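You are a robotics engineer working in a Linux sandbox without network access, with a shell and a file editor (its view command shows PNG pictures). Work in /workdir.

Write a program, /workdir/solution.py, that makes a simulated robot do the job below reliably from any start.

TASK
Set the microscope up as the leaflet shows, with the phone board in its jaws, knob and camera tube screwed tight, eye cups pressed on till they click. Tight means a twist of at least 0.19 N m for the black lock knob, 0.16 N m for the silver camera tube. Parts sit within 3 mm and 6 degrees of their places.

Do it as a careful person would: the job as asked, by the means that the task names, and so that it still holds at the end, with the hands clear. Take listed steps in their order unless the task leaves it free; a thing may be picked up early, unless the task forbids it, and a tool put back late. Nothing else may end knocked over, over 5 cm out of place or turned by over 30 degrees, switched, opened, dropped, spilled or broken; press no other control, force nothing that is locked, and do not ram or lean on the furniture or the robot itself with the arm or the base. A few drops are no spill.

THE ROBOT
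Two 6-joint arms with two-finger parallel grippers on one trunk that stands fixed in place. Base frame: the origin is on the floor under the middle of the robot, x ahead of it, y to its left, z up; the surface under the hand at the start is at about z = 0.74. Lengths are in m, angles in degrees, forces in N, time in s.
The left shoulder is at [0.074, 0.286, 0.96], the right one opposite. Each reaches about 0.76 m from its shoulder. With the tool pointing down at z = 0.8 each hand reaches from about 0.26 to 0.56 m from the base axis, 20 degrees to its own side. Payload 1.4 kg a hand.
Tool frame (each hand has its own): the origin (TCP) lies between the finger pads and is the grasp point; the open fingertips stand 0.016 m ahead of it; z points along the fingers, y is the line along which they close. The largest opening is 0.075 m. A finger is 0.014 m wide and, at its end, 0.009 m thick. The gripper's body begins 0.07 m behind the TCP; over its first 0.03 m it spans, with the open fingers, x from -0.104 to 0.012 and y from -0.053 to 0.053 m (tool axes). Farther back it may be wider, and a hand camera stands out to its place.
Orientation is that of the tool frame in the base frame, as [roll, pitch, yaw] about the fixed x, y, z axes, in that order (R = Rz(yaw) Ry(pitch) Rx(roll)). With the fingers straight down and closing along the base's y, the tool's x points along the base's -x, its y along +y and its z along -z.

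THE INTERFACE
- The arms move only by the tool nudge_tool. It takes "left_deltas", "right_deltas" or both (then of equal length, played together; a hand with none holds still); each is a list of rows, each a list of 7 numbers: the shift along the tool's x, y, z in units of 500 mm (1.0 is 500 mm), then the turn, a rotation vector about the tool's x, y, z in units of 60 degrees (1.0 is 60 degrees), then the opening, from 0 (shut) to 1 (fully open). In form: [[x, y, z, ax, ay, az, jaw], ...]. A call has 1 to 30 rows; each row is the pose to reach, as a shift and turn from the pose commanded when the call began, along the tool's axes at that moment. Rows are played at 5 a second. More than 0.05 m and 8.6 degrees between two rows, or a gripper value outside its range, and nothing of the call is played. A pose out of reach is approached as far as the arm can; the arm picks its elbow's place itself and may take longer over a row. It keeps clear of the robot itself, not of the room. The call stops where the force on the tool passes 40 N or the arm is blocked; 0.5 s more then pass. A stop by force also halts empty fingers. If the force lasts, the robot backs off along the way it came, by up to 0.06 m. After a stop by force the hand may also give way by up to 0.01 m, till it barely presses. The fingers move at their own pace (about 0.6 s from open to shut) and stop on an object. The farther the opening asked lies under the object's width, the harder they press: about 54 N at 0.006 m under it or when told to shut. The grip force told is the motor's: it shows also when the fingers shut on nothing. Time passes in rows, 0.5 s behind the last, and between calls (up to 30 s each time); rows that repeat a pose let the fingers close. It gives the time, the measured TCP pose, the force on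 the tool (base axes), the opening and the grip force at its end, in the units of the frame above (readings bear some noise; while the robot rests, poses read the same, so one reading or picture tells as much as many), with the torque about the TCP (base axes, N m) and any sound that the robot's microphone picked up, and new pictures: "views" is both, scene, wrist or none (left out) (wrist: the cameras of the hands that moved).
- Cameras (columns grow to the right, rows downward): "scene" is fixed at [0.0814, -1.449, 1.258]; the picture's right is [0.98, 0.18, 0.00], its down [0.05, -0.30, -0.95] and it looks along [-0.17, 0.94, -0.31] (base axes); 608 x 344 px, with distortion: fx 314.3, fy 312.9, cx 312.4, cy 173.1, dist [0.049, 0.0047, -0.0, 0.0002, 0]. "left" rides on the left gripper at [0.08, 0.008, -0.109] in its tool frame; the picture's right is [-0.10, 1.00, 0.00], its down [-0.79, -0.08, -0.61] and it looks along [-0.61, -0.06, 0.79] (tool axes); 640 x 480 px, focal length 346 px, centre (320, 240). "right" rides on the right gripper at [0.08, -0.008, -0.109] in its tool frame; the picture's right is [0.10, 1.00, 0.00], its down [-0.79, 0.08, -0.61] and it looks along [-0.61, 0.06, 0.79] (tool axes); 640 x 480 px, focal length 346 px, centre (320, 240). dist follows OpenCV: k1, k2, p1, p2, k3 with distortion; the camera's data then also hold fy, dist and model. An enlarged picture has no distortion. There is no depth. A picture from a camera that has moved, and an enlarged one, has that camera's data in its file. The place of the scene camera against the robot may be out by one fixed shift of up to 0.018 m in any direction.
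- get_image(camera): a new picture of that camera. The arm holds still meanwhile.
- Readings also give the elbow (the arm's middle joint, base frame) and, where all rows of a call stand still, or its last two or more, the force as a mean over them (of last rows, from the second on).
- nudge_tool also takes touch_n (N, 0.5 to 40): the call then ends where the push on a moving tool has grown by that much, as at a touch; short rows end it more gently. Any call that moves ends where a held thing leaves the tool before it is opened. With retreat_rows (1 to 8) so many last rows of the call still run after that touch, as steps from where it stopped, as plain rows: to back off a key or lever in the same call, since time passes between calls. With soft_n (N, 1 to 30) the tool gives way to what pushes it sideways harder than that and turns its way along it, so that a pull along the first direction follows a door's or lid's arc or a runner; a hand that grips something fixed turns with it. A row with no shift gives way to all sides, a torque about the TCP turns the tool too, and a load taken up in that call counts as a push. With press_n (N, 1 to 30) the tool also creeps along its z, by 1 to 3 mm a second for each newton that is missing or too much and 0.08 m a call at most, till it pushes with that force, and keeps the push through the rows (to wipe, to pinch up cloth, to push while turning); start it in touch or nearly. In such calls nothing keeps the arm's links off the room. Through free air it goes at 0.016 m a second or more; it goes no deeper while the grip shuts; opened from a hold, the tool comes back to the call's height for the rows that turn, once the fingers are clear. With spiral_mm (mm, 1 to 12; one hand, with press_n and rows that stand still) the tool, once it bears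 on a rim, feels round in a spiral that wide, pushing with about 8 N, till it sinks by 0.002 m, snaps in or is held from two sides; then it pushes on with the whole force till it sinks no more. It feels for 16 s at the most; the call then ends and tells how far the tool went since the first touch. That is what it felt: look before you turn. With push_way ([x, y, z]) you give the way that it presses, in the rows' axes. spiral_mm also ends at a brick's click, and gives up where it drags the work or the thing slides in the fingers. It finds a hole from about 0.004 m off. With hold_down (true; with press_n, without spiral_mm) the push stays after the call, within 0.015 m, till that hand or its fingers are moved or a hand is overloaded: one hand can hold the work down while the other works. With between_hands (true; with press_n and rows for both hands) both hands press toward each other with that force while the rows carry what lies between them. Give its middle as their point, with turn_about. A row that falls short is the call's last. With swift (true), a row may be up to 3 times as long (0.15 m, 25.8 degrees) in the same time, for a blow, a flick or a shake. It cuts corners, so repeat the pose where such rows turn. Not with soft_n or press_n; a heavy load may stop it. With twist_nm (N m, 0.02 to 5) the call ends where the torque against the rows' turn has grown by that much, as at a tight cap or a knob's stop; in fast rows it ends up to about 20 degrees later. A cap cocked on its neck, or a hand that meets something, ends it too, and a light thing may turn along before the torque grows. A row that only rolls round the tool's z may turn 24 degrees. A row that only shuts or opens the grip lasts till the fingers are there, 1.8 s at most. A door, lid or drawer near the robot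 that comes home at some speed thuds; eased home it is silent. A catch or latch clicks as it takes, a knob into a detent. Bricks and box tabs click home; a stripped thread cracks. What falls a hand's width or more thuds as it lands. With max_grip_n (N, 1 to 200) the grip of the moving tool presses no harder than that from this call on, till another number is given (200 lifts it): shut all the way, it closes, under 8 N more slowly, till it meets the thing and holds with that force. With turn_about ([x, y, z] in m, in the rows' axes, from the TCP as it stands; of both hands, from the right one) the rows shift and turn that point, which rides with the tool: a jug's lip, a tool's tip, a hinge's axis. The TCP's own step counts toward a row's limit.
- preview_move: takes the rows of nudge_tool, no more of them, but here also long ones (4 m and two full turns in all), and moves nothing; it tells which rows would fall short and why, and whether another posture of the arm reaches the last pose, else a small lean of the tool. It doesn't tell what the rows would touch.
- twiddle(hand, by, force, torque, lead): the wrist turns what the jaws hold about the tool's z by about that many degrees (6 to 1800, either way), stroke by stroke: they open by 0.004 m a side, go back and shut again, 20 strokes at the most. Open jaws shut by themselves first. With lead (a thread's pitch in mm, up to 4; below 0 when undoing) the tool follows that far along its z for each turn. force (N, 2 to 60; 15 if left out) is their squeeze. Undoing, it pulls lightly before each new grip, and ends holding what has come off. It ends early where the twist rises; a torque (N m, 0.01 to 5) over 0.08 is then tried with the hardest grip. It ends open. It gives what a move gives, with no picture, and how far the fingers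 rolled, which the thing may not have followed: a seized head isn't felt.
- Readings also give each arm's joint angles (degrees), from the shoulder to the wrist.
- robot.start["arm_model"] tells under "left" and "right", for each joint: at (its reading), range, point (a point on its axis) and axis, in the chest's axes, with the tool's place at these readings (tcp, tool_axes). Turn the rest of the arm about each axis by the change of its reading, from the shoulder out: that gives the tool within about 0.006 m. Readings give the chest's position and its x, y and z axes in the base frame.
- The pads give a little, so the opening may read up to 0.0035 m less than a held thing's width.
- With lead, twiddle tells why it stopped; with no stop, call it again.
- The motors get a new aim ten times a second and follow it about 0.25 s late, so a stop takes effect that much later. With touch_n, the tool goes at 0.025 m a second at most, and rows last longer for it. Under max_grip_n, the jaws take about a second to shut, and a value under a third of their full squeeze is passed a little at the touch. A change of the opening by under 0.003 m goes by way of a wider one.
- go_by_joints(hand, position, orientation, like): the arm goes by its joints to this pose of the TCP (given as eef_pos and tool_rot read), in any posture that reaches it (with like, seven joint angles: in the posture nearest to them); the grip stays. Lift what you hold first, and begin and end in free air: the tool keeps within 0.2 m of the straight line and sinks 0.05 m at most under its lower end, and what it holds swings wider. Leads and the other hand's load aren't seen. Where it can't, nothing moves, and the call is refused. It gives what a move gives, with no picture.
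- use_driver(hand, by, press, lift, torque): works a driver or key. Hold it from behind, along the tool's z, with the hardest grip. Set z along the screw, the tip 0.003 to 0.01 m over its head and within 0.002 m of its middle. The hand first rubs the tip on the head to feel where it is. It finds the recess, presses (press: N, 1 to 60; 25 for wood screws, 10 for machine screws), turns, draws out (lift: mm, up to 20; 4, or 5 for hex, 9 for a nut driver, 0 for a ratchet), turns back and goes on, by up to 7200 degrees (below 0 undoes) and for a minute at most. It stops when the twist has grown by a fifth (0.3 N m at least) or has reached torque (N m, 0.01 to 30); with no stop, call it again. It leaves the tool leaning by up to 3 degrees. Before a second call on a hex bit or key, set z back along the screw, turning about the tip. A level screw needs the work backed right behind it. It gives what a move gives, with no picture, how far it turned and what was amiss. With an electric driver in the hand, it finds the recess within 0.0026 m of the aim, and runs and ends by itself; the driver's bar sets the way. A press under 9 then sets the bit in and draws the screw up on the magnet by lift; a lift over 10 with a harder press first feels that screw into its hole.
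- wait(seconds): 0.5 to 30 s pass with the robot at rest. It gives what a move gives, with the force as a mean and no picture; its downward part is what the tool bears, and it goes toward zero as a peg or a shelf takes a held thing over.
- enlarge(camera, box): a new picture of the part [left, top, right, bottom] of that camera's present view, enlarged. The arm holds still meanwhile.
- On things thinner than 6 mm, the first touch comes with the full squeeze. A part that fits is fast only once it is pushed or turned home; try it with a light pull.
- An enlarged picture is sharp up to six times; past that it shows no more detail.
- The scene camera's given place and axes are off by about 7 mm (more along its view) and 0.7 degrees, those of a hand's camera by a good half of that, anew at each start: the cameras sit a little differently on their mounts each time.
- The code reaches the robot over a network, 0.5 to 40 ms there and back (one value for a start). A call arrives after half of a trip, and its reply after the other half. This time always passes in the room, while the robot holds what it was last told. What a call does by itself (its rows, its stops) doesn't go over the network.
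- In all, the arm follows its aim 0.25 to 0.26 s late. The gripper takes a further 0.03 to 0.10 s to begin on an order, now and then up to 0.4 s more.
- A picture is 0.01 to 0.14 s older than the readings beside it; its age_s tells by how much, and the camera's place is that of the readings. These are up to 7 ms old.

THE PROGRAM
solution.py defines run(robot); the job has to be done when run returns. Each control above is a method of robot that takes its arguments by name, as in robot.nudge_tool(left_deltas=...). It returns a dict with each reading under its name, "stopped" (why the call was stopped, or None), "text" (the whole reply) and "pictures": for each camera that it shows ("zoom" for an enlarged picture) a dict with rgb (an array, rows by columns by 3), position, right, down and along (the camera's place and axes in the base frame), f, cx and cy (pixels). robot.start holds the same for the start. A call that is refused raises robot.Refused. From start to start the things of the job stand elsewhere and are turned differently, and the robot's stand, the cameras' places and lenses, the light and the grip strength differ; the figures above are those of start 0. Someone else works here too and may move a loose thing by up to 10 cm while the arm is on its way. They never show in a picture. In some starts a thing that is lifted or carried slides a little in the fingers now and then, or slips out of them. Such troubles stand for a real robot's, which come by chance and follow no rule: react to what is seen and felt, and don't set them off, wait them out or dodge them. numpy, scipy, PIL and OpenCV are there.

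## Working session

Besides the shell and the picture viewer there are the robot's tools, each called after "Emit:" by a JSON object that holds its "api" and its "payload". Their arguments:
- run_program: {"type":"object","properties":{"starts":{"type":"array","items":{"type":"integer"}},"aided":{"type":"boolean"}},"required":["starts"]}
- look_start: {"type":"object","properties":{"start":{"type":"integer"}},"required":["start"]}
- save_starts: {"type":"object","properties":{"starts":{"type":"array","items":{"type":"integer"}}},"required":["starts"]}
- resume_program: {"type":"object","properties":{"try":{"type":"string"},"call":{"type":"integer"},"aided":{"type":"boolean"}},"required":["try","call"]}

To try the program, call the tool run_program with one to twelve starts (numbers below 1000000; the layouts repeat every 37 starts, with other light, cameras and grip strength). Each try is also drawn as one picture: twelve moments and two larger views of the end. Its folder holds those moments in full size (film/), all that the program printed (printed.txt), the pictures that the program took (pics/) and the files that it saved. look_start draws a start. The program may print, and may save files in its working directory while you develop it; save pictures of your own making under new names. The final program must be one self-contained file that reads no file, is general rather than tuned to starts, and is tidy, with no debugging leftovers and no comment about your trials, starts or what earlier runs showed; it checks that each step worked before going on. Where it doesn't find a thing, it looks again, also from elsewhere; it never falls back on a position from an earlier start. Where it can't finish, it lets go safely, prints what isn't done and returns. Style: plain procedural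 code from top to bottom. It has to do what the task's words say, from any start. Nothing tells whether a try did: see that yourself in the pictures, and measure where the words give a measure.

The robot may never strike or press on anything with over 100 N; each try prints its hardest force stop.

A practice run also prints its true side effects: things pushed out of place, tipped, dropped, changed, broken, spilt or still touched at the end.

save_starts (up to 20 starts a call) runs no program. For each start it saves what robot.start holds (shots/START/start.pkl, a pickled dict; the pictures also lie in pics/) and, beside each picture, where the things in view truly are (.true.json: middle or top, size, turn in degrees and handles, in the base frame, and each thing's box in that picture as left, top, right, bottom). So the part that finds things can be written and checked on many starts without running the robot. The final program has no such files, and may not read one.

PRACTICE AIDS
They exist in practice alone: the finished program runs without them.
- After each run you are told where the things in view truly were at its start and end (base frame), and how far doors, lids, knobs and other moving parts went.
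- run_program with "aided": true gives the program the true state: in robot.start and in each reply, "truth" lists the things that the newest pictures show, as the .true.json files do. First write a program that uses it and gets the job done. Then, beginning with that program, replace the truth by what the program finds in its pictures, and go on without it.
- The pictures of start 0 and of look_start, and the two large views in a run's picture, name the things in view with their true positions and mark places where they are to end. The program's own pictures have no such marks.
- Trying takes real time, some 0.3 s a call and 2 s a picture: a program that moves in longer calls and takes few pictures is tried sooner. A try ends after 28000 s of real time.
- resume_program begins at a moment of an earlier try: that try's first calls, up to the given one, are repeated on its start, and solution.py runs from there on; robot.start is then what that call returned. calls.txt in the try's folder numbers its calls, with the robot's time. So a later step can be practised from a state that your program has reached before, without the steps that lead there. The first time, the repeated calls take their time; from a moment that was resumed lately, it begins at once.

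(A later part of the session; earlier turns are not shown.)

```bash
cd /workdir && wc -l src/*.py && cat src/70_plan.py
```

```text
   164 src/10_math.py
   120 src/20_mesh.py
   118 src/30_parts.py
   104 src/35_kinds.py
   218 src/40_fit.py
   233 src/50_world.py
   395 src/60_search.py
   464 src/70_plan.py
   234 src/80_move.py
   561 src/85_work.py
    81 src/90_run.py
  2692 total


# ----------------------------------------------------------------------------------------------
# Planning: room for the arm, ways through the air, grasps, and stops on the way to change the grip
# ----------------------------------------------------------------------------------------------

OPENING = 0.075
PARK = np.array([-62.0, -38.0, 135.0, 22.0, 90.0, 0.0])
TRUNK = [block(125, 415, 0, 845, "black"), drum(35, 835, 1700, "black", mm(-30))] + \
    [drum(42, 835, 990, "black", mm(48, y)) for y in (300, -300)]
# Rows of balls (x, y, z, radius, the finger that it goes with) round the left hand, which the robot keeps off its trunk.
GUARD_BALLS = np.vstack([np.linspace((110, -9, -123, 28, 0), (108, 26, -124, 28, 0), 3)] + [
    np.linspace(*ends, 4) * [1, side, 1, 1, side] for side in (1, -1) for ends in (
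        ((-65, 10, -86, 81, 0), (-31, 11, -77, 81, 0)), ((-67, 37, -117, 54, 0), (-20, 36, -117, 54, 0)),
        ((-9, 1, 22, 37, 1), (7, 27, -62, 37, 1)), ((-87, 19, -53, 48, 1), (-1, 14, -24, 48, 1)))])
# Balls (link, x, y, z, radius) that enclose the arm, the gripper's body and the camera.
ARM_BALLS = [(1, 0, 0, z, 55) for z in (130, 200, 264)] + [(2, x, 0, 60, 50) for x in (60, 120, 180, 245)] + \
    [(4, 0, 0, z, 42) for z in (0, 35)] + [(6, -44, 0, z, 40) for z in (-130, -105)] + \
    [(6, x, y, -82, 24) for x in (-84, -58, -32, -7) for y in (-38, -13, 13, 38)] + \
    [(6, x, y, -66, 6) for x in (-101, 9) for y in (-54, 54)] + [(6, 80, 0, -114, 28), (6, 50, 0, -122, 20), (6, 20, 0, -125, 20)]
# The room that a finger takes up: at each z of the tool, how far back along x it reaches and how thick it is.
FINGER_STEPS = ((16.3, -7, 7), (10, -7, 8), (4.6, -36, 9), (-4, -36, 9), (-13.3, -51, 15), (-23, -51, 16), (-33.7, -74, 21), (-48, -88, 22), (-60, -88, 22))
# Where the fingers may close on a thing: a pose between them whose y is the line of closing, the width and a price.
ACROSS = turn("z", 90)
GRIPS = {
    "plate": [(mm(z=8), 56, 0)],
    "jaw": [(mm(-3, 0, 19), 46, 0), (mm(z=15.5) @ ACROSS, 20, 0.2), (mm(-3, 0, 23) @ ACROSS, 14, 0.6)],
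    "board": [(mm(-2, 0, 1.5), 36, 0)],
    "lamp": [(mm(z=z) @ line, 18, 0) for z in (38, 29) for line in (mm(), ACROSS)] + [(LAMP_HEAD @ mm(z=-7), 16, 0.8)],
    "column": [(mm(z=z) @ line, width, price) for z, price in ((122, 0), (85, 0.2)) for line, width in ((mm(), 24), (ACROSS, 30))],
    "sleeve": [(mm(z=36), 40, 0), (mm(z=36) @ ACROSS, 46, 0)],
    "arm": [(mm(z=38), 40.2, 0)] + [(mm(0, y, 11) @ ACROSS, 30, 0.3) for y in (-33, -38)],
    "knob": [(mm(z=13), 36.6, 0)],
    "body": [(mm(0, y, z) @ ACROSS, 56, 0.025 * y) for y, z in ((0, 72), (10, 72), (22, 72), (29, 76))],
    "tube": [(mm(z=21), 33.8, 0)],
    "camera": [(mm(z=41), 42, 0)],
    "eyepiece": [(mm(z=38), 30, 0)],
    "cup": [(mm(z=11), 34, 0)],
}
BACK_OFF = 0.045
NEVER = 1e3
# A way to have a thing at a station: with which hand and grasp, whether that is the present hold, and if its room is checked.
LINK = np.dtype([("stop", int), ("hand", int), ("grasp", int), ("tool", float, (4, 4)), ("width", float), ("opening", float),
                 ("price", float), ("held", bool), ("skewed", bool), ("sure", bool)])


def reading_for(world, hand, tools):
    """The joint readings at which the tool truly has these poses."""
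    q = joints_for(hand, inverse(seat_of(world, hand)) @ tools)
    return q - joint_errors(world, hand, np.median(q.reshape(-1, 6), 0))


def frames_at(world, hand, q):
    """The true frames of the links and the tool at these joint readings."""
    return seat_of(world, hand) @ np.array(link_frames(hand, q + joint_errors(world, hand, np.median(q.reshape(-1, 6), 0))))


def held_by(world, hand):
    return next((thing for thing in world["things"] if thing["on"] == hand), None)


def loose_width(width):
    return np.minimum(width + 0.016, OPENING)


@functools.cache
def finger_points():
    """Points on the skin of the shut fingers, and to which side each goes as they open."""
    points = np.array([(x, y, z) for z, back, thick in FINGER_STEPS for y in (0.6, thick)
                       for x in np.linspace(back, 6.5, int((6.5 - back) / 15) + 2)]) * MM
    return np.vstack([points, points * [1, -1, 1]]), np.repeat([[0, 0.5, 0], [0, -0.5, 0]], len(points), 0)


def hand_balls(widths):
    """Centres in the tool's frame and radii of all that moves with the tool, at each of these openings."""
    points, sides = finger_points()
    balls = np.array([b[1:] for b in ARM_BALLS if b[0] == 6]) * MM
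    centres = np.vstack([points, balls[:, :3]]) + np.reshape(widths, (-1, 1, 1)) * np.vstack([sides, 0 * balls[:, :3]])
    return centres, np.r_[np.clip(-0.06 * points[:, 2], 0, 0.003), balls[:, 3] + 0.003]


def arm_balls(frames, widths, carried=None):
    """Centres in the base frame and radii for the whole arm, with points of a carried thing, in many postures."""
    centres, radii = hand_balls(widths)
    links = [b for b in ARM_BALLS if b[0] < 6]
    parts = [apply(frames[b[0]], np.array([b[1:4]]) * MM) for b in links] + [apply(frames[6], centres)]
    radii = np.r_[[b[4] * MM + 0.005 for b in links], radii]
    if carried is not None:
        parts.append(apply(frames[6], carried))
        radii = np.r_[radii, np.zeros(len(carried))]
    return np.concatenate(parts, 1), radii


def trunk_room(hand, q, widths):
    """How far the hand keeps out of the zone round the trunk that the robot does not let it enter."""
    tools = forward(hand, q)
    room, some = np.full(len(q), 0.1), np.flatnonzero(tools[:, 0, 3] < 0.4)
    centres = GUARD_BALLS[:, :3] * MM + np.broadcast_to(widths, len(q))[some, None, None] * np.outer(GUARD_BALLS[:, 4], [0, 0.5, 0])
    distances = solid_distance({"solids": [piece["solid"] for piece in TRUNK]}, apply(tools[some], centres * [1, SIDE[hand], 1]))
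    room[some] = (distances - GUARD_BALLS[:, 3] * MM).min(1, initial=0.1)
    return room


def room_at(world, hand, q, widths, without=None, carried=None, far=0.04, other_at=PARK):
    """How far the arm keeps from everything in each of many postures, up to far."""
    centres, radii = arm_balls(frames_at(world, hand, q), widths, carried)
    spots, sizes = centres.reshape(-1, 3), np.tile(radii, len(q))
    room = np.minimum(spots[:, 2] - world["floor"] - sizes, far)
    low, high = np.float32(spots.T - sizes - far), np.float32(spots.T + sizes + far)

    def within(points, margin=0.0):
        (x0, y0, _), (x1, y1, z1) = np.float32(points.min(0) - margin), np.float32(points.max(0) + margin)
        return np.flatnonzero((low[2] < z1) & (high[0] > x0) & (low[0] < x1) & (high[1] > y0) & (low[1] < y1))

    others, other_radii = arm_balls(frames_at(world, HANDS[hand == "left"], other_at[None]), OPENING)
    near = within(others[0], 0.11)
    for centre, size in zip(others[0, other_radii > 0.03], other_radii[other_radii > 0.03]) if len(near) else ():
        room[near] = np.minimum(room[near], norm(spots[near] - centre) - sizes[near] - size - 0.05)
    for thing in present(world):
        if thing is not without and thing["on"] not in HANDS:
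            at, shape = place_of(world, thing), thing["shape"]
            near = within(apply(at, shape["corners"]))
            if len(near):
                room[near] = np.minimum(room[near], solid_distance(shape, apply(inverse(at), spots[near])) - sizes[near])
    trunk = trunk_room(hand, q, widths)
    return np.minimum(room.reshape(len(q), -1).min(1), np.where(trunk > 0, 3 * trunk, trunk))


def carried_points(world, hand):
    thing = held_by(world, hand)
    return thing and apply(thing["at"], thing["shape"]["skin"][:150])


def rows_between(hand, a, b, step=0.03, angle=6.5):
    """Postures on the straight line in joint space from one posture to another, a row's length apart."""
    tools = forward(hand, np.linspace(a, b, 13))
    steps = inverse(tools[:-1]) @ tools[1:]
    count = 12 * max(norm(steps[:, :3, 3]).max() / step, angle_of(steps).max() / angle)
    return np.linspace(a, b, int(count) + 2)[1:]


def find_route(world, hand, goal):
    """Rows from the present posture to the goal by way of two raised postures, with as much room as can be had."""
    start, width, carried = world[hand]["read"], world[hand]["width"], carried_points(world, hand)
    width = max(width, world[hand]["jaw"] * OPENING)
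    room_for = functools.partial(room_at, world, hand, widths=width, carried=carried, other_at=world[HANDS[hand == "left"]]["read"])
    ends = room_for(np.array([start, goal]))
    tips = forward(hand, np.array([start, goal]))[:, :3, 3]

    def leg(a, b):
        if np.abs(a - b).max() < 0.01:
            return 0.0
        q = rows_between(hand, a, b, 0.012, 4)
        gone = norm(forward(hand, q)[:, None, :3, 3] - tips)
        room = room_for(q)
        wanted = np.minimum((ends - 0.002 + 0.25 * gone).min(1), 0.035)
        return len(q) + 4e3 * max((wanted - room).max(), 0) + NEVER * (room < np.minimum(wanted, 0.008) - 0.003).any()

    usual = np.array([(0, -up, fold, up - fold, 0, 0) for up, fold in
                      ((0, 0), (5, 0), (12, 0), (25, 0), (40, 15), (65, 30), (0, -15), (-10, -40))])
    varied = np.random.default_rng(0).normal([0, -8, -18, 10, 0, 0], [12, 14, 18, 20, 15, 25], (32, 6))
    best = (NEVER, None)
    for lifts in (usual, np.vstack([usual, varied])):
        outs, ins = (np.clip(q + lifts, np.minimum(JOINT_LOW + 4, q), np.maximum(JOINT_HIGH - 4, q)) for q in (start, goal))
        firsts, lasts = [leg(start, q) for q in outs], [leg(q, goal) for q in ins]
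        for least, i, j in sorted((firsts[i] + lasts[j], i, j) for i in range(len(lifts)) for j in range(len(lifts)))[:150]:
            if least + len(rows_between(hand, outs[i], ins[j], 0.012, 4)) < best[0]:
                best = min(best, (least + leg(outs[i], ins[j]), [start, outs[i], ins[j], goal]), key=lambda pair: pair[0])
        if best[1]:
            return np.vstack([goal[None][:0]] + [rows_between(hand, a, b) for a, b in zip(best[1], best[1][1:]) if np.abs(a - b).max() > 0.01])
    return None


def own_room(shape, tools, openings, backs):
    """How far the hand keeps from a thing at tool poses in the thing's frame, and so far back from them."""
    centres, radii = hand_balls(openings)
    radii[:len(finger_points()[0])] = 0
    return np.min([(solid_distance(shape, apply(tools @ shift(z=-back), centres)) - radii).min(1) for back in backs], 0)


@functools.cache
def grasps_of(kind):
    """Tool poses in a thing's frame at which the hand can hold it, with their widths and prices."""
    tools, widths, prices = [], [], []
    for grip, width, price in GRIPS[kind]:
        for flip in (0, 180)[:1 + (KINDS[kind][1] == 1)]:
            for short, extra in ((0, 0), (5, 0.15), (9, 0.4), (11.5, 0.7), (13.5, 1.2)):
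                tools.append(grip @ turn("z", flip) @ turn("y", np.arange(0, 360, 7.5)) @ mm(z=-short))
                widths += [width * MM] * 48
                prices += [price + extra] * 48
    tools, widths, prices = np.concatenate(tools), np.array(widths), np.array(prices)
    room = own_room(shape_of(kind), tools, loose_width(widths), (0, 0.015, 0.03))
    free = (own_room(shape_of(kind), tools, widths, [0]) > 0) & (room > 0.0035)
    return tools[free], widths[free], (prices + np.maximum(1.4 - 200 * room, 0))[free]


def station(at, host=None, travel=0.0, way=UP, toll=0.0, twist=0):
    """A place to leave a thing: its pose, what it goes into, how deep, the way out, a price, and a turn due there."""
    return {"at": at, "host": host, "travel": travel, "way": way, "toll": toll, "twist": twist}


def posture_price(world, hand, tools, mass, least_slack):
    """A price for tool poses by how near they bring the arm to its limits and how far they lean under this load."""
    q = reading_for(world, hand, tools)
    slack = slack_of(q)
    price = 3 / np.maximum(slack, 0.5) + 0.6 * (1 + tools[..., 2, 2]) + 0.012 * np.maximum(55 - q[..., 2], 0)
    strain = mass * norm(tools[..., :2, 2])
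    price += 10 * strain ** 2 + NEVER * (strain > 0.46)
    for failed in world[hand]["failures"]:
        price += 5 * np.exp(-(norm(q - failed) / 12) ** 2) + np.exp(-(norm(q - failed) / 40) ** 2)
    return np.where(slack > least_slack, price, NEVER)


def within_reach(world, thing, **fields):
    """Makes links of these tool poses, for each hand those that it can reach."""
    links, found = np.zeros(len(fields["tool"]), LINK), []
    for name, values in fields.items():
        links[name] = values
    for h, hand in enumerate(HANDS):
        some = links[norm(links["tool"][:, :3, 3] - shoulder_of(hand)[:3, 3]) < 0.8]
        if len(some):
            some["hand"] = h
            some["price"] += posture_price(world, hand, some["tool"], KINDS[thing["kind"]][2], np.where(some["held"], 1.5, 3.5))
            found.append(some[some["price"] < NEVER])
    return found


def links_at(world, thing, stops, first, grasps, widths):
    """All ways in which a hand can reach the thing at the stations from the first on, if only the table were there."""
    if len(stops) == first:
        return []
    poses = np.array([stop["at"] for stop in stops[first:]])[:, None] @ likenesses(thing["kind"])
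    levels, which = np.unique(poses[..., 2, :].reshape(-1, 4).round(4), axis=0, return_inverse=True)
    heights = np.einsum("li,gij->lgj", levels, grasps)
    centres, radii = hand_balls(widths + 0.008)
    lowest = (np.einsum("lgi,gbi->lgb", heights[..., :3], centres) - radii).min(2) + heights[..., 3]
    spot, grasp = np.nonzero(((lowest > TABLE - 0.002) & (heights[..., 2] < 0.2))[which.ravel()])
    stop, width = first + spot // poses.shape[1], widths[grasp]
    hosted = np.array([each["host"] is not None for each in stops])[stop]
    return within_reach(world, thing, stop=stop, grasp=grasp, tool=poses.reshape(-1, 4, 4)[spot] @ grasps[grasp], width=width,
                        opening=np.where(hosted, width + 0.008, loose_width(width)),
                        held=(thing["on"] in HANDS) & (grasp == len(grasps) - 1))


def over_table(tools, widths):
    """Whether the hand clears the table at these tool poses."""
    centres, radii = hand_balls(0)
    spread = np.r_[np.ones(len(finger_points()[0])), np.zeros(len(radii) - len(finger_points()[0]))] * np.sign(centres[0, :, 1])
    lowest = tools[:, 2, :3] @ centres[0].T + np.outer(tools[:, 2, 1] * widths / 2, spread) - radii
    return lowest.min(1) + tools[:, 2, 3] > TABLE + 0.0015


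def skewed_links(world, thing, grasps, widths, count=40000):
    """Ways to take a thing that lies awkwardly: the fingers come a little aside or askew, and square it as they shut."""
    shape, at, rng = thing["shape"], place_of(world, thing), np.random.default_rng(0)
    squares = likenesses(thing["kind"])[:, None] @ grasps
    spot, grasp = rng.choice(np.argwhere((at @ squares)[..., 2, 2] < -0.5), count).T
    skews = rng.uniform(-1, 1, (3, count)) * rng.uniform(0.3, 1, (3, count))
    aside, lean, spin = skews * np.array([5, 6, 6] if thing["sunk"] else [5, 28, 35])[:, None]
    tools = at @ squares[spot, grasp] @ mm(aside, 0, 8) @ turn("x", lean) @ turn("z", spin) @ mm(z=-8)
    free = over_table(tools, widths[grasp] + 0.008)
    links = np.concatenate([np.zeros(0, LINK)] + within_reach(world, thing, grasp=grasp[free], tool=tools[free], width=widths[grasp[free]],
                                                              price=3 + 3 * (skews[:, free] ** 2).sum(0), skewed=True))
    links = links[rng.permutation(len(links))[:5000]]
    tools, margin = inverse(at) @ links["tool"], rng.uniform(3, 6, len(links))
    x, y, z = np.moveaxis(apply(inverse(tools), shape["skin"]), -1, 0) / MM
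    between = (z < 19) & (x < 9) & (x > np.interp(z, *np.array(FINGER_STEPS)[::-1, :2].T) - 3)
    low, high = y.min(1, initial=0, where=between), y.max(1, initial=0, where=between)
    tools = tools @ mm(y=(low + high) / 2)
    links["tool"], links["opening"] = at @ tools, np.maximum((high - low) * MM, links["width"]) + 2 * margin * MM
    links["price"] += 6 / margin
    return links[(links["opening"] <= OPENING) & (own_room(shape, tools, links["opening"], (0, 0.015)) > 0.0025)]


def room_prices(world, thing, hand, stops, links):
    """Prices for how tight it is for the hand to come to these links' poses, to grip or let go, and to leave."""
    outs = np.array([stops[k]["way"] * (stops[k]["travel"] + 0.02) for k in links["stop"]])
    twists = np.array([stops[k]["twist"] for k in links["stop"]])
    tools, widths, wide, lenience = links["tool"], links["width"], links["opening"], 0.002 * links["held"]
    moves = [(tools, wide, 0.0015), (tools, widths - 0.0015, 0.0012), (pose(None, outs) @ tools, widths, 0.005),
             (tools @ shift(z=-BACK_OFF), wide, 0.005)]
    if twists.any():
        seats = np.array([stops[k]["at"] for k in links["stop"]])
        moves.append((seats @ turn("z", -twists) @ inverse(seats) @ tools, wide, 0.0015))
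    prices = np.zeros(len(links))
    for poses, openings, least in moves:
        some = np.flatnonzero(prices < NEVER)
        if len(some):
            q = reading_for(world, hand, poses[some])
            room = room_at(world, hand, q, openings[some], thing, far=0.012) + lenience[some]
            prices[some] += np.where((room > least) & (slack_of(q) > 2 - 600 * lenience[some]), 0.002 / np.maximum(room, 0.001) - 1 / 6, NEVER)
    return np.maximum(prices, 0)


def room_round(world, thing, points):
    """How far points are from all things on the bench but this one."""
    room = np.full(points.shape[:-1], 0.15)
    for other in present(world):
        if other is not thing and other["on"] not in HANDS:
            room = np.minimum(room, solid_distance(other["shape"], apply(inverse(place_of(world, other)), points.reshape(-1, 3))).reshape(room.shape))
    return room


def unease(places):
    """How awkward places are for the arms: near the trunk, or far from both shoulders."""
    reach = np.minimum(*(norm(places[..., :2] - shoulder_of(hand)[:2, 3]) for hand in HANDS))
    return np.maximum(0.33 - places[..., 0], 0) + np.maximum(reach - 0.44, 0)


def free_spots(world, thing, count):
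    """Roomy and handy places on the table, and some on the tray."""
    spots = np.stack(np.meshgrid(np.arange(0.26, 0.62, 0.015), np.arange(-0.56, 0.48, 0.015), [TABLE + 0.003]), -1).reshape(-1, 3)
    radius, room, chosen = thing["shape"]["radius"], room_round(world, thing, spots), []
    worth = np.where(room > 0.5 * radius + 0.012, np.minimum(room, radius + 0.05) - 0.4 * unease(spots), -np.inf)
    while len(chosen) < count and worth.max() > -1:
        chosen.append([*spots[worth.argmax(), :2], TABLE])
        worth[norm(spots - chosen[-1]) < 0.08] = -np.inf
    on_tray = [(x, y, 21) for x in (-50, 50) for y in (-42, 44)] if radius < 0.055 else [(0, -40, 21), (0, 40, 21)]
    return chosen + [spot for tray in present(world, "tray") for spot in apply(tray["at"], np.array(on_tray) * MM)]


def resting_stations(world, thing, count=7):
    """Where a thing can be set down to take it anew: on free table, on the tray or in one of its holes."""
    kind, shape, stops = thing["kind"], thing["shape"], []
    spins, spots = turn("z", np.arange(0, 360 / KINDS[kind][1], 30)), free_spots(world, thing, count)
    for rest, firmness in zip(*rest_poses(kind)):
        if spots and (kind in TOP_HEAVY or rest[2, 2] > 0.999):
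            poses = (pose(None, spots)[:, None] @ spins @ rest).reshape(-1, 4, 4)
            room = room_round(world, thing, apply(shift(z=0.007) @ poses, shape["skin"][:80])).min(1)
            stops += [station(at, toll=2 + 10 / (firmness + 2) + 0.5 * (at[2, 3] - rest[2, 3] > TABLE + 0.01)) for at in poses[room > 0.005]]
    for tray in present(world, "tray"):
        for kinds, at, _, foot in TRAY_HOLES:
            seat = tray["at"] @ mm(*at, foot + 5)
            if kind in kinds and kind == "lamp" and room_round(world, thing, apply(seat, [[0, 0, 0.04], [0, 0, 0.06]])).min() > 0.025:
                stops += [station(seat @ turn("z", spin), tray, (16 - foot) * MM, toll=4.5) for spin in (0, 90, 180, 270)]
    return stops


def without_parts(world, *kept):
    """The world as it would be if the loose parts, but for these, were not there."""
    return dict(world, things=[t for t in world["things"] if t["fitted"] or t["kind"] not in GRIPS or any(t is k for k in kept)])


def least_prices(links, holds, at_stops, at_holds, tolls, grip_prices):
    """Spreads prices from stations to holds and from holds to stations; tolls are due on the way through either."""
    for _ in range(5):
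        np.minimum.at(at_holds, holds, (at_stops + tolls)[links["stop"]] + links["price"])
        np.minimum.at(at_stops, links["stop"], (at_holds + grip_prices)[holds] + links["price"])
    return at_stops, at_holds


def cheapest_chain(world, thing, stops, ends, links, grip_prices, pushy):
    """The cheapest chain of stations and holds that leads to one of the stations 1 to ends.

    Only links that may matter are checked for room. Gives the links that are left, those of the chain and its price."""
    held, prices, batch = thing["on"] in HANDS, np.tile(grip_prices, 2), 60
    tolls = np.array([stop["toll"] * (k > ends) for k, stop in enumerate(stops)])
    while True:
        k, holds = links["stop"], links["hand"] * len(grip_prices) + links["grasp"]
        from_stops, from_holds, to_stops, to_holds = (np.full(n, NEVER) for n in (len(stops), len(prices)) * 2)
        from_stops[0], from_holds[holds[links["held"]]], to_stops[1:1 + ends] = NEVER * held, 0, 0
        least_prices(links, holds, from_stops, from_holds, tolls, prices)
        least_prices(links, holds, to_stops, to_holds, tolls, prices)
        taking, leaving = from_stops[k] + to_holds[holds], from_holds[holds] + to_stops[k]
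        totals = links["price"] + tolls[k] + prices[holds] + np.minimum(taking, leaving)
        order = np.argsort(totals)[:(totals < NEVER).sum()]
        starts = order[links["held"][order] if held else k[order] == 0]
        if not len(starts):
            return links, None, NEVER
        chain = np.r_[starts[0], np.flatnonzero(totals < totals[starts[0]] + 1e-6)]
        if links["sure"][chain].all():
            return links, links[chain], totals[starts[0]]
        unsure, batch = order[~links["sure"][order]], min(2 * batch, 1000)
        unsure = np.r_[unsure[k[unsure] <= ends][:batch], unsure[k[unsure] > ends][:batch // 2]]
        for h, hand in enumerate(HANDS):
            if len(some := unsure[links["hand"][unsure] == h]):
                extra = room_prices(world, thing, hand, stops, links[some])
                if pushy and (extra >= NEVER).any():
                    extra[extra >= NEVER] = 8 + room_prices(without_parts(world), thing, hand, stops, links[some[extra >= NEVER]])
                links["price"][some] += extra
        links["sure"][unsure] = True
        links = links[links["price"] < NEVER]


def next_move(world, thing, goals, pushy=False):
    """What to do next to bring a thing to one of the goals: hand, station, tool pose and so on, or None.

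    Stops on the way, and then skewed grips, are thought of only if there is no good way without them.
    A pushy plan takes it that loose parts can be moved out of its way."""
    grasps, widths, grip_prices = grasps_of(thing["kind"])
    held = thing["on"] in HANDS
    if held:
        grasps, widths, grip_prices = np.vstack([grasps, inverse(thing["at"])[None]]), np.r_[widths, thing["width"]], np.r_[grip_prices, 0]
    stops, links = [station(place_of(world, thing), travel=thing["sunk"])] + goals, np.zeros(0, LINK)
    for stage, good_enough in enumerate((5, 17, NEVER)):
        first = len(stops) * stage
        if stage == 1:
            stops += resting_stations(world, thing)
        if stage < 2:
            links = np.concatenate([links, *links_at(world, thing, stops, max(first, held), grasps, widths)])
        elif not held:
            links = np.concatenate([links, skewed_links(world, thing, grasps, widths)])
        links = links[~links["held"] | (links["hand"] == (thing["on"] == "right"))]
        links, chain, price = cheapest_chain(world, thing, stops, len(goals), links, grip_prices, pushy)
        if price < good_enough + 9 * pushy and chain is not None:
            link = chain[0]
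            squares = stops[link["stop"]]["at"] @ likenesses(thing["kind"]) @ grasps[link["grasp"]]
            return {"hand": HANDS[link["hand"]], "station": stops[link["stop"]], "price": price, "chain": chain, "stops": stops,
                    "square": squares[angle_of(inverse(link["tool"]) @ squares).argmin()],
                    **{name: link[name] for name in ("tool", "width", "opening", "skewed")}}
    return None


def best_shove(world, thing, count):
    """A hand, a tool pose and a shift with which the shut fingers push a thing to a better place; or None."""
    shape, at, rng = thing["shape"], place_of(world, thing), world["dice"]
    points, centre = apply(at, shape["skin"][:120]), apply(at, shape["centre"])
    ways = (turn("z", np.arange(0, 360, 15.0))[:, None, :3, 0] * np.array([[0.025], [0.045], [0.07]])).reshape(-1, 3)
    paths = shift(*np.moveaxis(ways[:, None] * np.linspace(0, 1, 5)[:, None], -1, 0))
    room = room_round(world, thing, apply(paths, points + 0.004 * UP))
    gain = np.minimum(room[:, -1], 0.045).mean(1) - 0.5 * unease(centre + ways) + rng.normal(0, 0.003, len(ways))
    room = room.min(2)
    free = (room.min(1) > np.minimum(room[:, 0], 0.002) - 0.002) & (centre[0] + ways[:, 0] > min(centre[0] - 0.003, 0.28))
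    for way in ways[free][np.argsort(-gain[free])[:12]]:
        rotations = turn("z", rng.uniform(0, 360, count)) @ turn("y", 180 - rng.uniform(0, 45, count)) @ turn("z", rng.uniform(0, 360, count))
        touched = points[rng.integers(len(points), size=count)]
        height = np.maximum(touched[:, 2] - 0.005, points[:, 2].min() + 0.005)
        tips = np.c_[touched[:, :2] - np.outer(rng.uniform(0.009, 0.02, count), unit(way)[:2]), np.minimum(height, points[:, 2].min() + 0.02)]
        tools = pose(None, tips) @ rotations @ mm(z=-14)
        gap, bite = (own_room(shape, inverse(at) @ pose(None, step) @ tools, 0, [0]) for step in (0 * way, 0.01 * unit(way)))
        above = own_room(shape, inverse(at) @ shift(z=0.012) @ tools, 0, [0])
        tools = tools[(gap > 0.003) & (above > 0.003) & (bite < -0.002) & over_table(tools, 0)]
        off_centre = np.abs(np.cross(apply(tools, [0, 0, 0.012]) - centre, unit(way))[:, 2])
        options = []
        for hand in HANDS if len(tools) else ():
            prices = 100 * off_centre
            for step, least in ((0 * way, 0.002), (0.04 * UP, 0.008), (0.5 * way, 0.001), (way, 0.001), (way + 0.04 * UP, 0.005)):
                if len(some := np.flatnonzero(prices < NEVER)):
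                    poses = pose(None, step) @ tools[some]
                    blocked = room_at(world, hand, reading_for(world, hand, poses), 0.0, thing, far=0.01) < least
                    prices[some] += posture_price(world, hand, poses, 0, 3) / 4 + NEVER * (blocked | (slack_of(reading_for(world, hand, poses)) < 3))
            options.append((prices.min(), hand, tools[prices.argmin()]))
        if options and (best := min(options, key=lambda option: option[0]))[0] < NEVER:
            return *best[1:], way
    return None


def bearing(hand, place):
    way = place - shoulder_of(hand)[:3, 3]
    return np.degrees(np.arctan2(way[1], way[0]))


def viewpoints(world, hand, target, distance, azimuth=None, tilt=20.0, roll=0.0):
    """Postures that show a point above the fingers in the hand's picture, the nearest to the wish first."""
    mount = mount_of(world, hand)
    azimuth = bearing(hand, target) if azimuth is None else azimuth
    far, around, lean, spin = (v.ravel() for v in np.meshgrid([1, 0.88, 0.76, 1.15], np.arange(-60, 61, 20.0),
                                                              np.arange(-10, 66, 5.0), [-40, -20, 0, 20, 40]))
    cameras = pose(None, target) @ turn("z", azimuth + around) @ \
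        turn("y", 180 - lean) @ turn("z", 90 + roll + spin) @ shift(z=-distance * far) @ turn("x", -20)
    q = reading_for(world, hand, cameras @ inverse(mount))
    price = 8 * np.abs(1 - far) + np.abs(around) / 40 + np.abs(lean - tilt) / 20 + np.abs(spin) / 40
    q = q[np.argsort(price)]
    return q[slack_of(q) > 3][:120]
```

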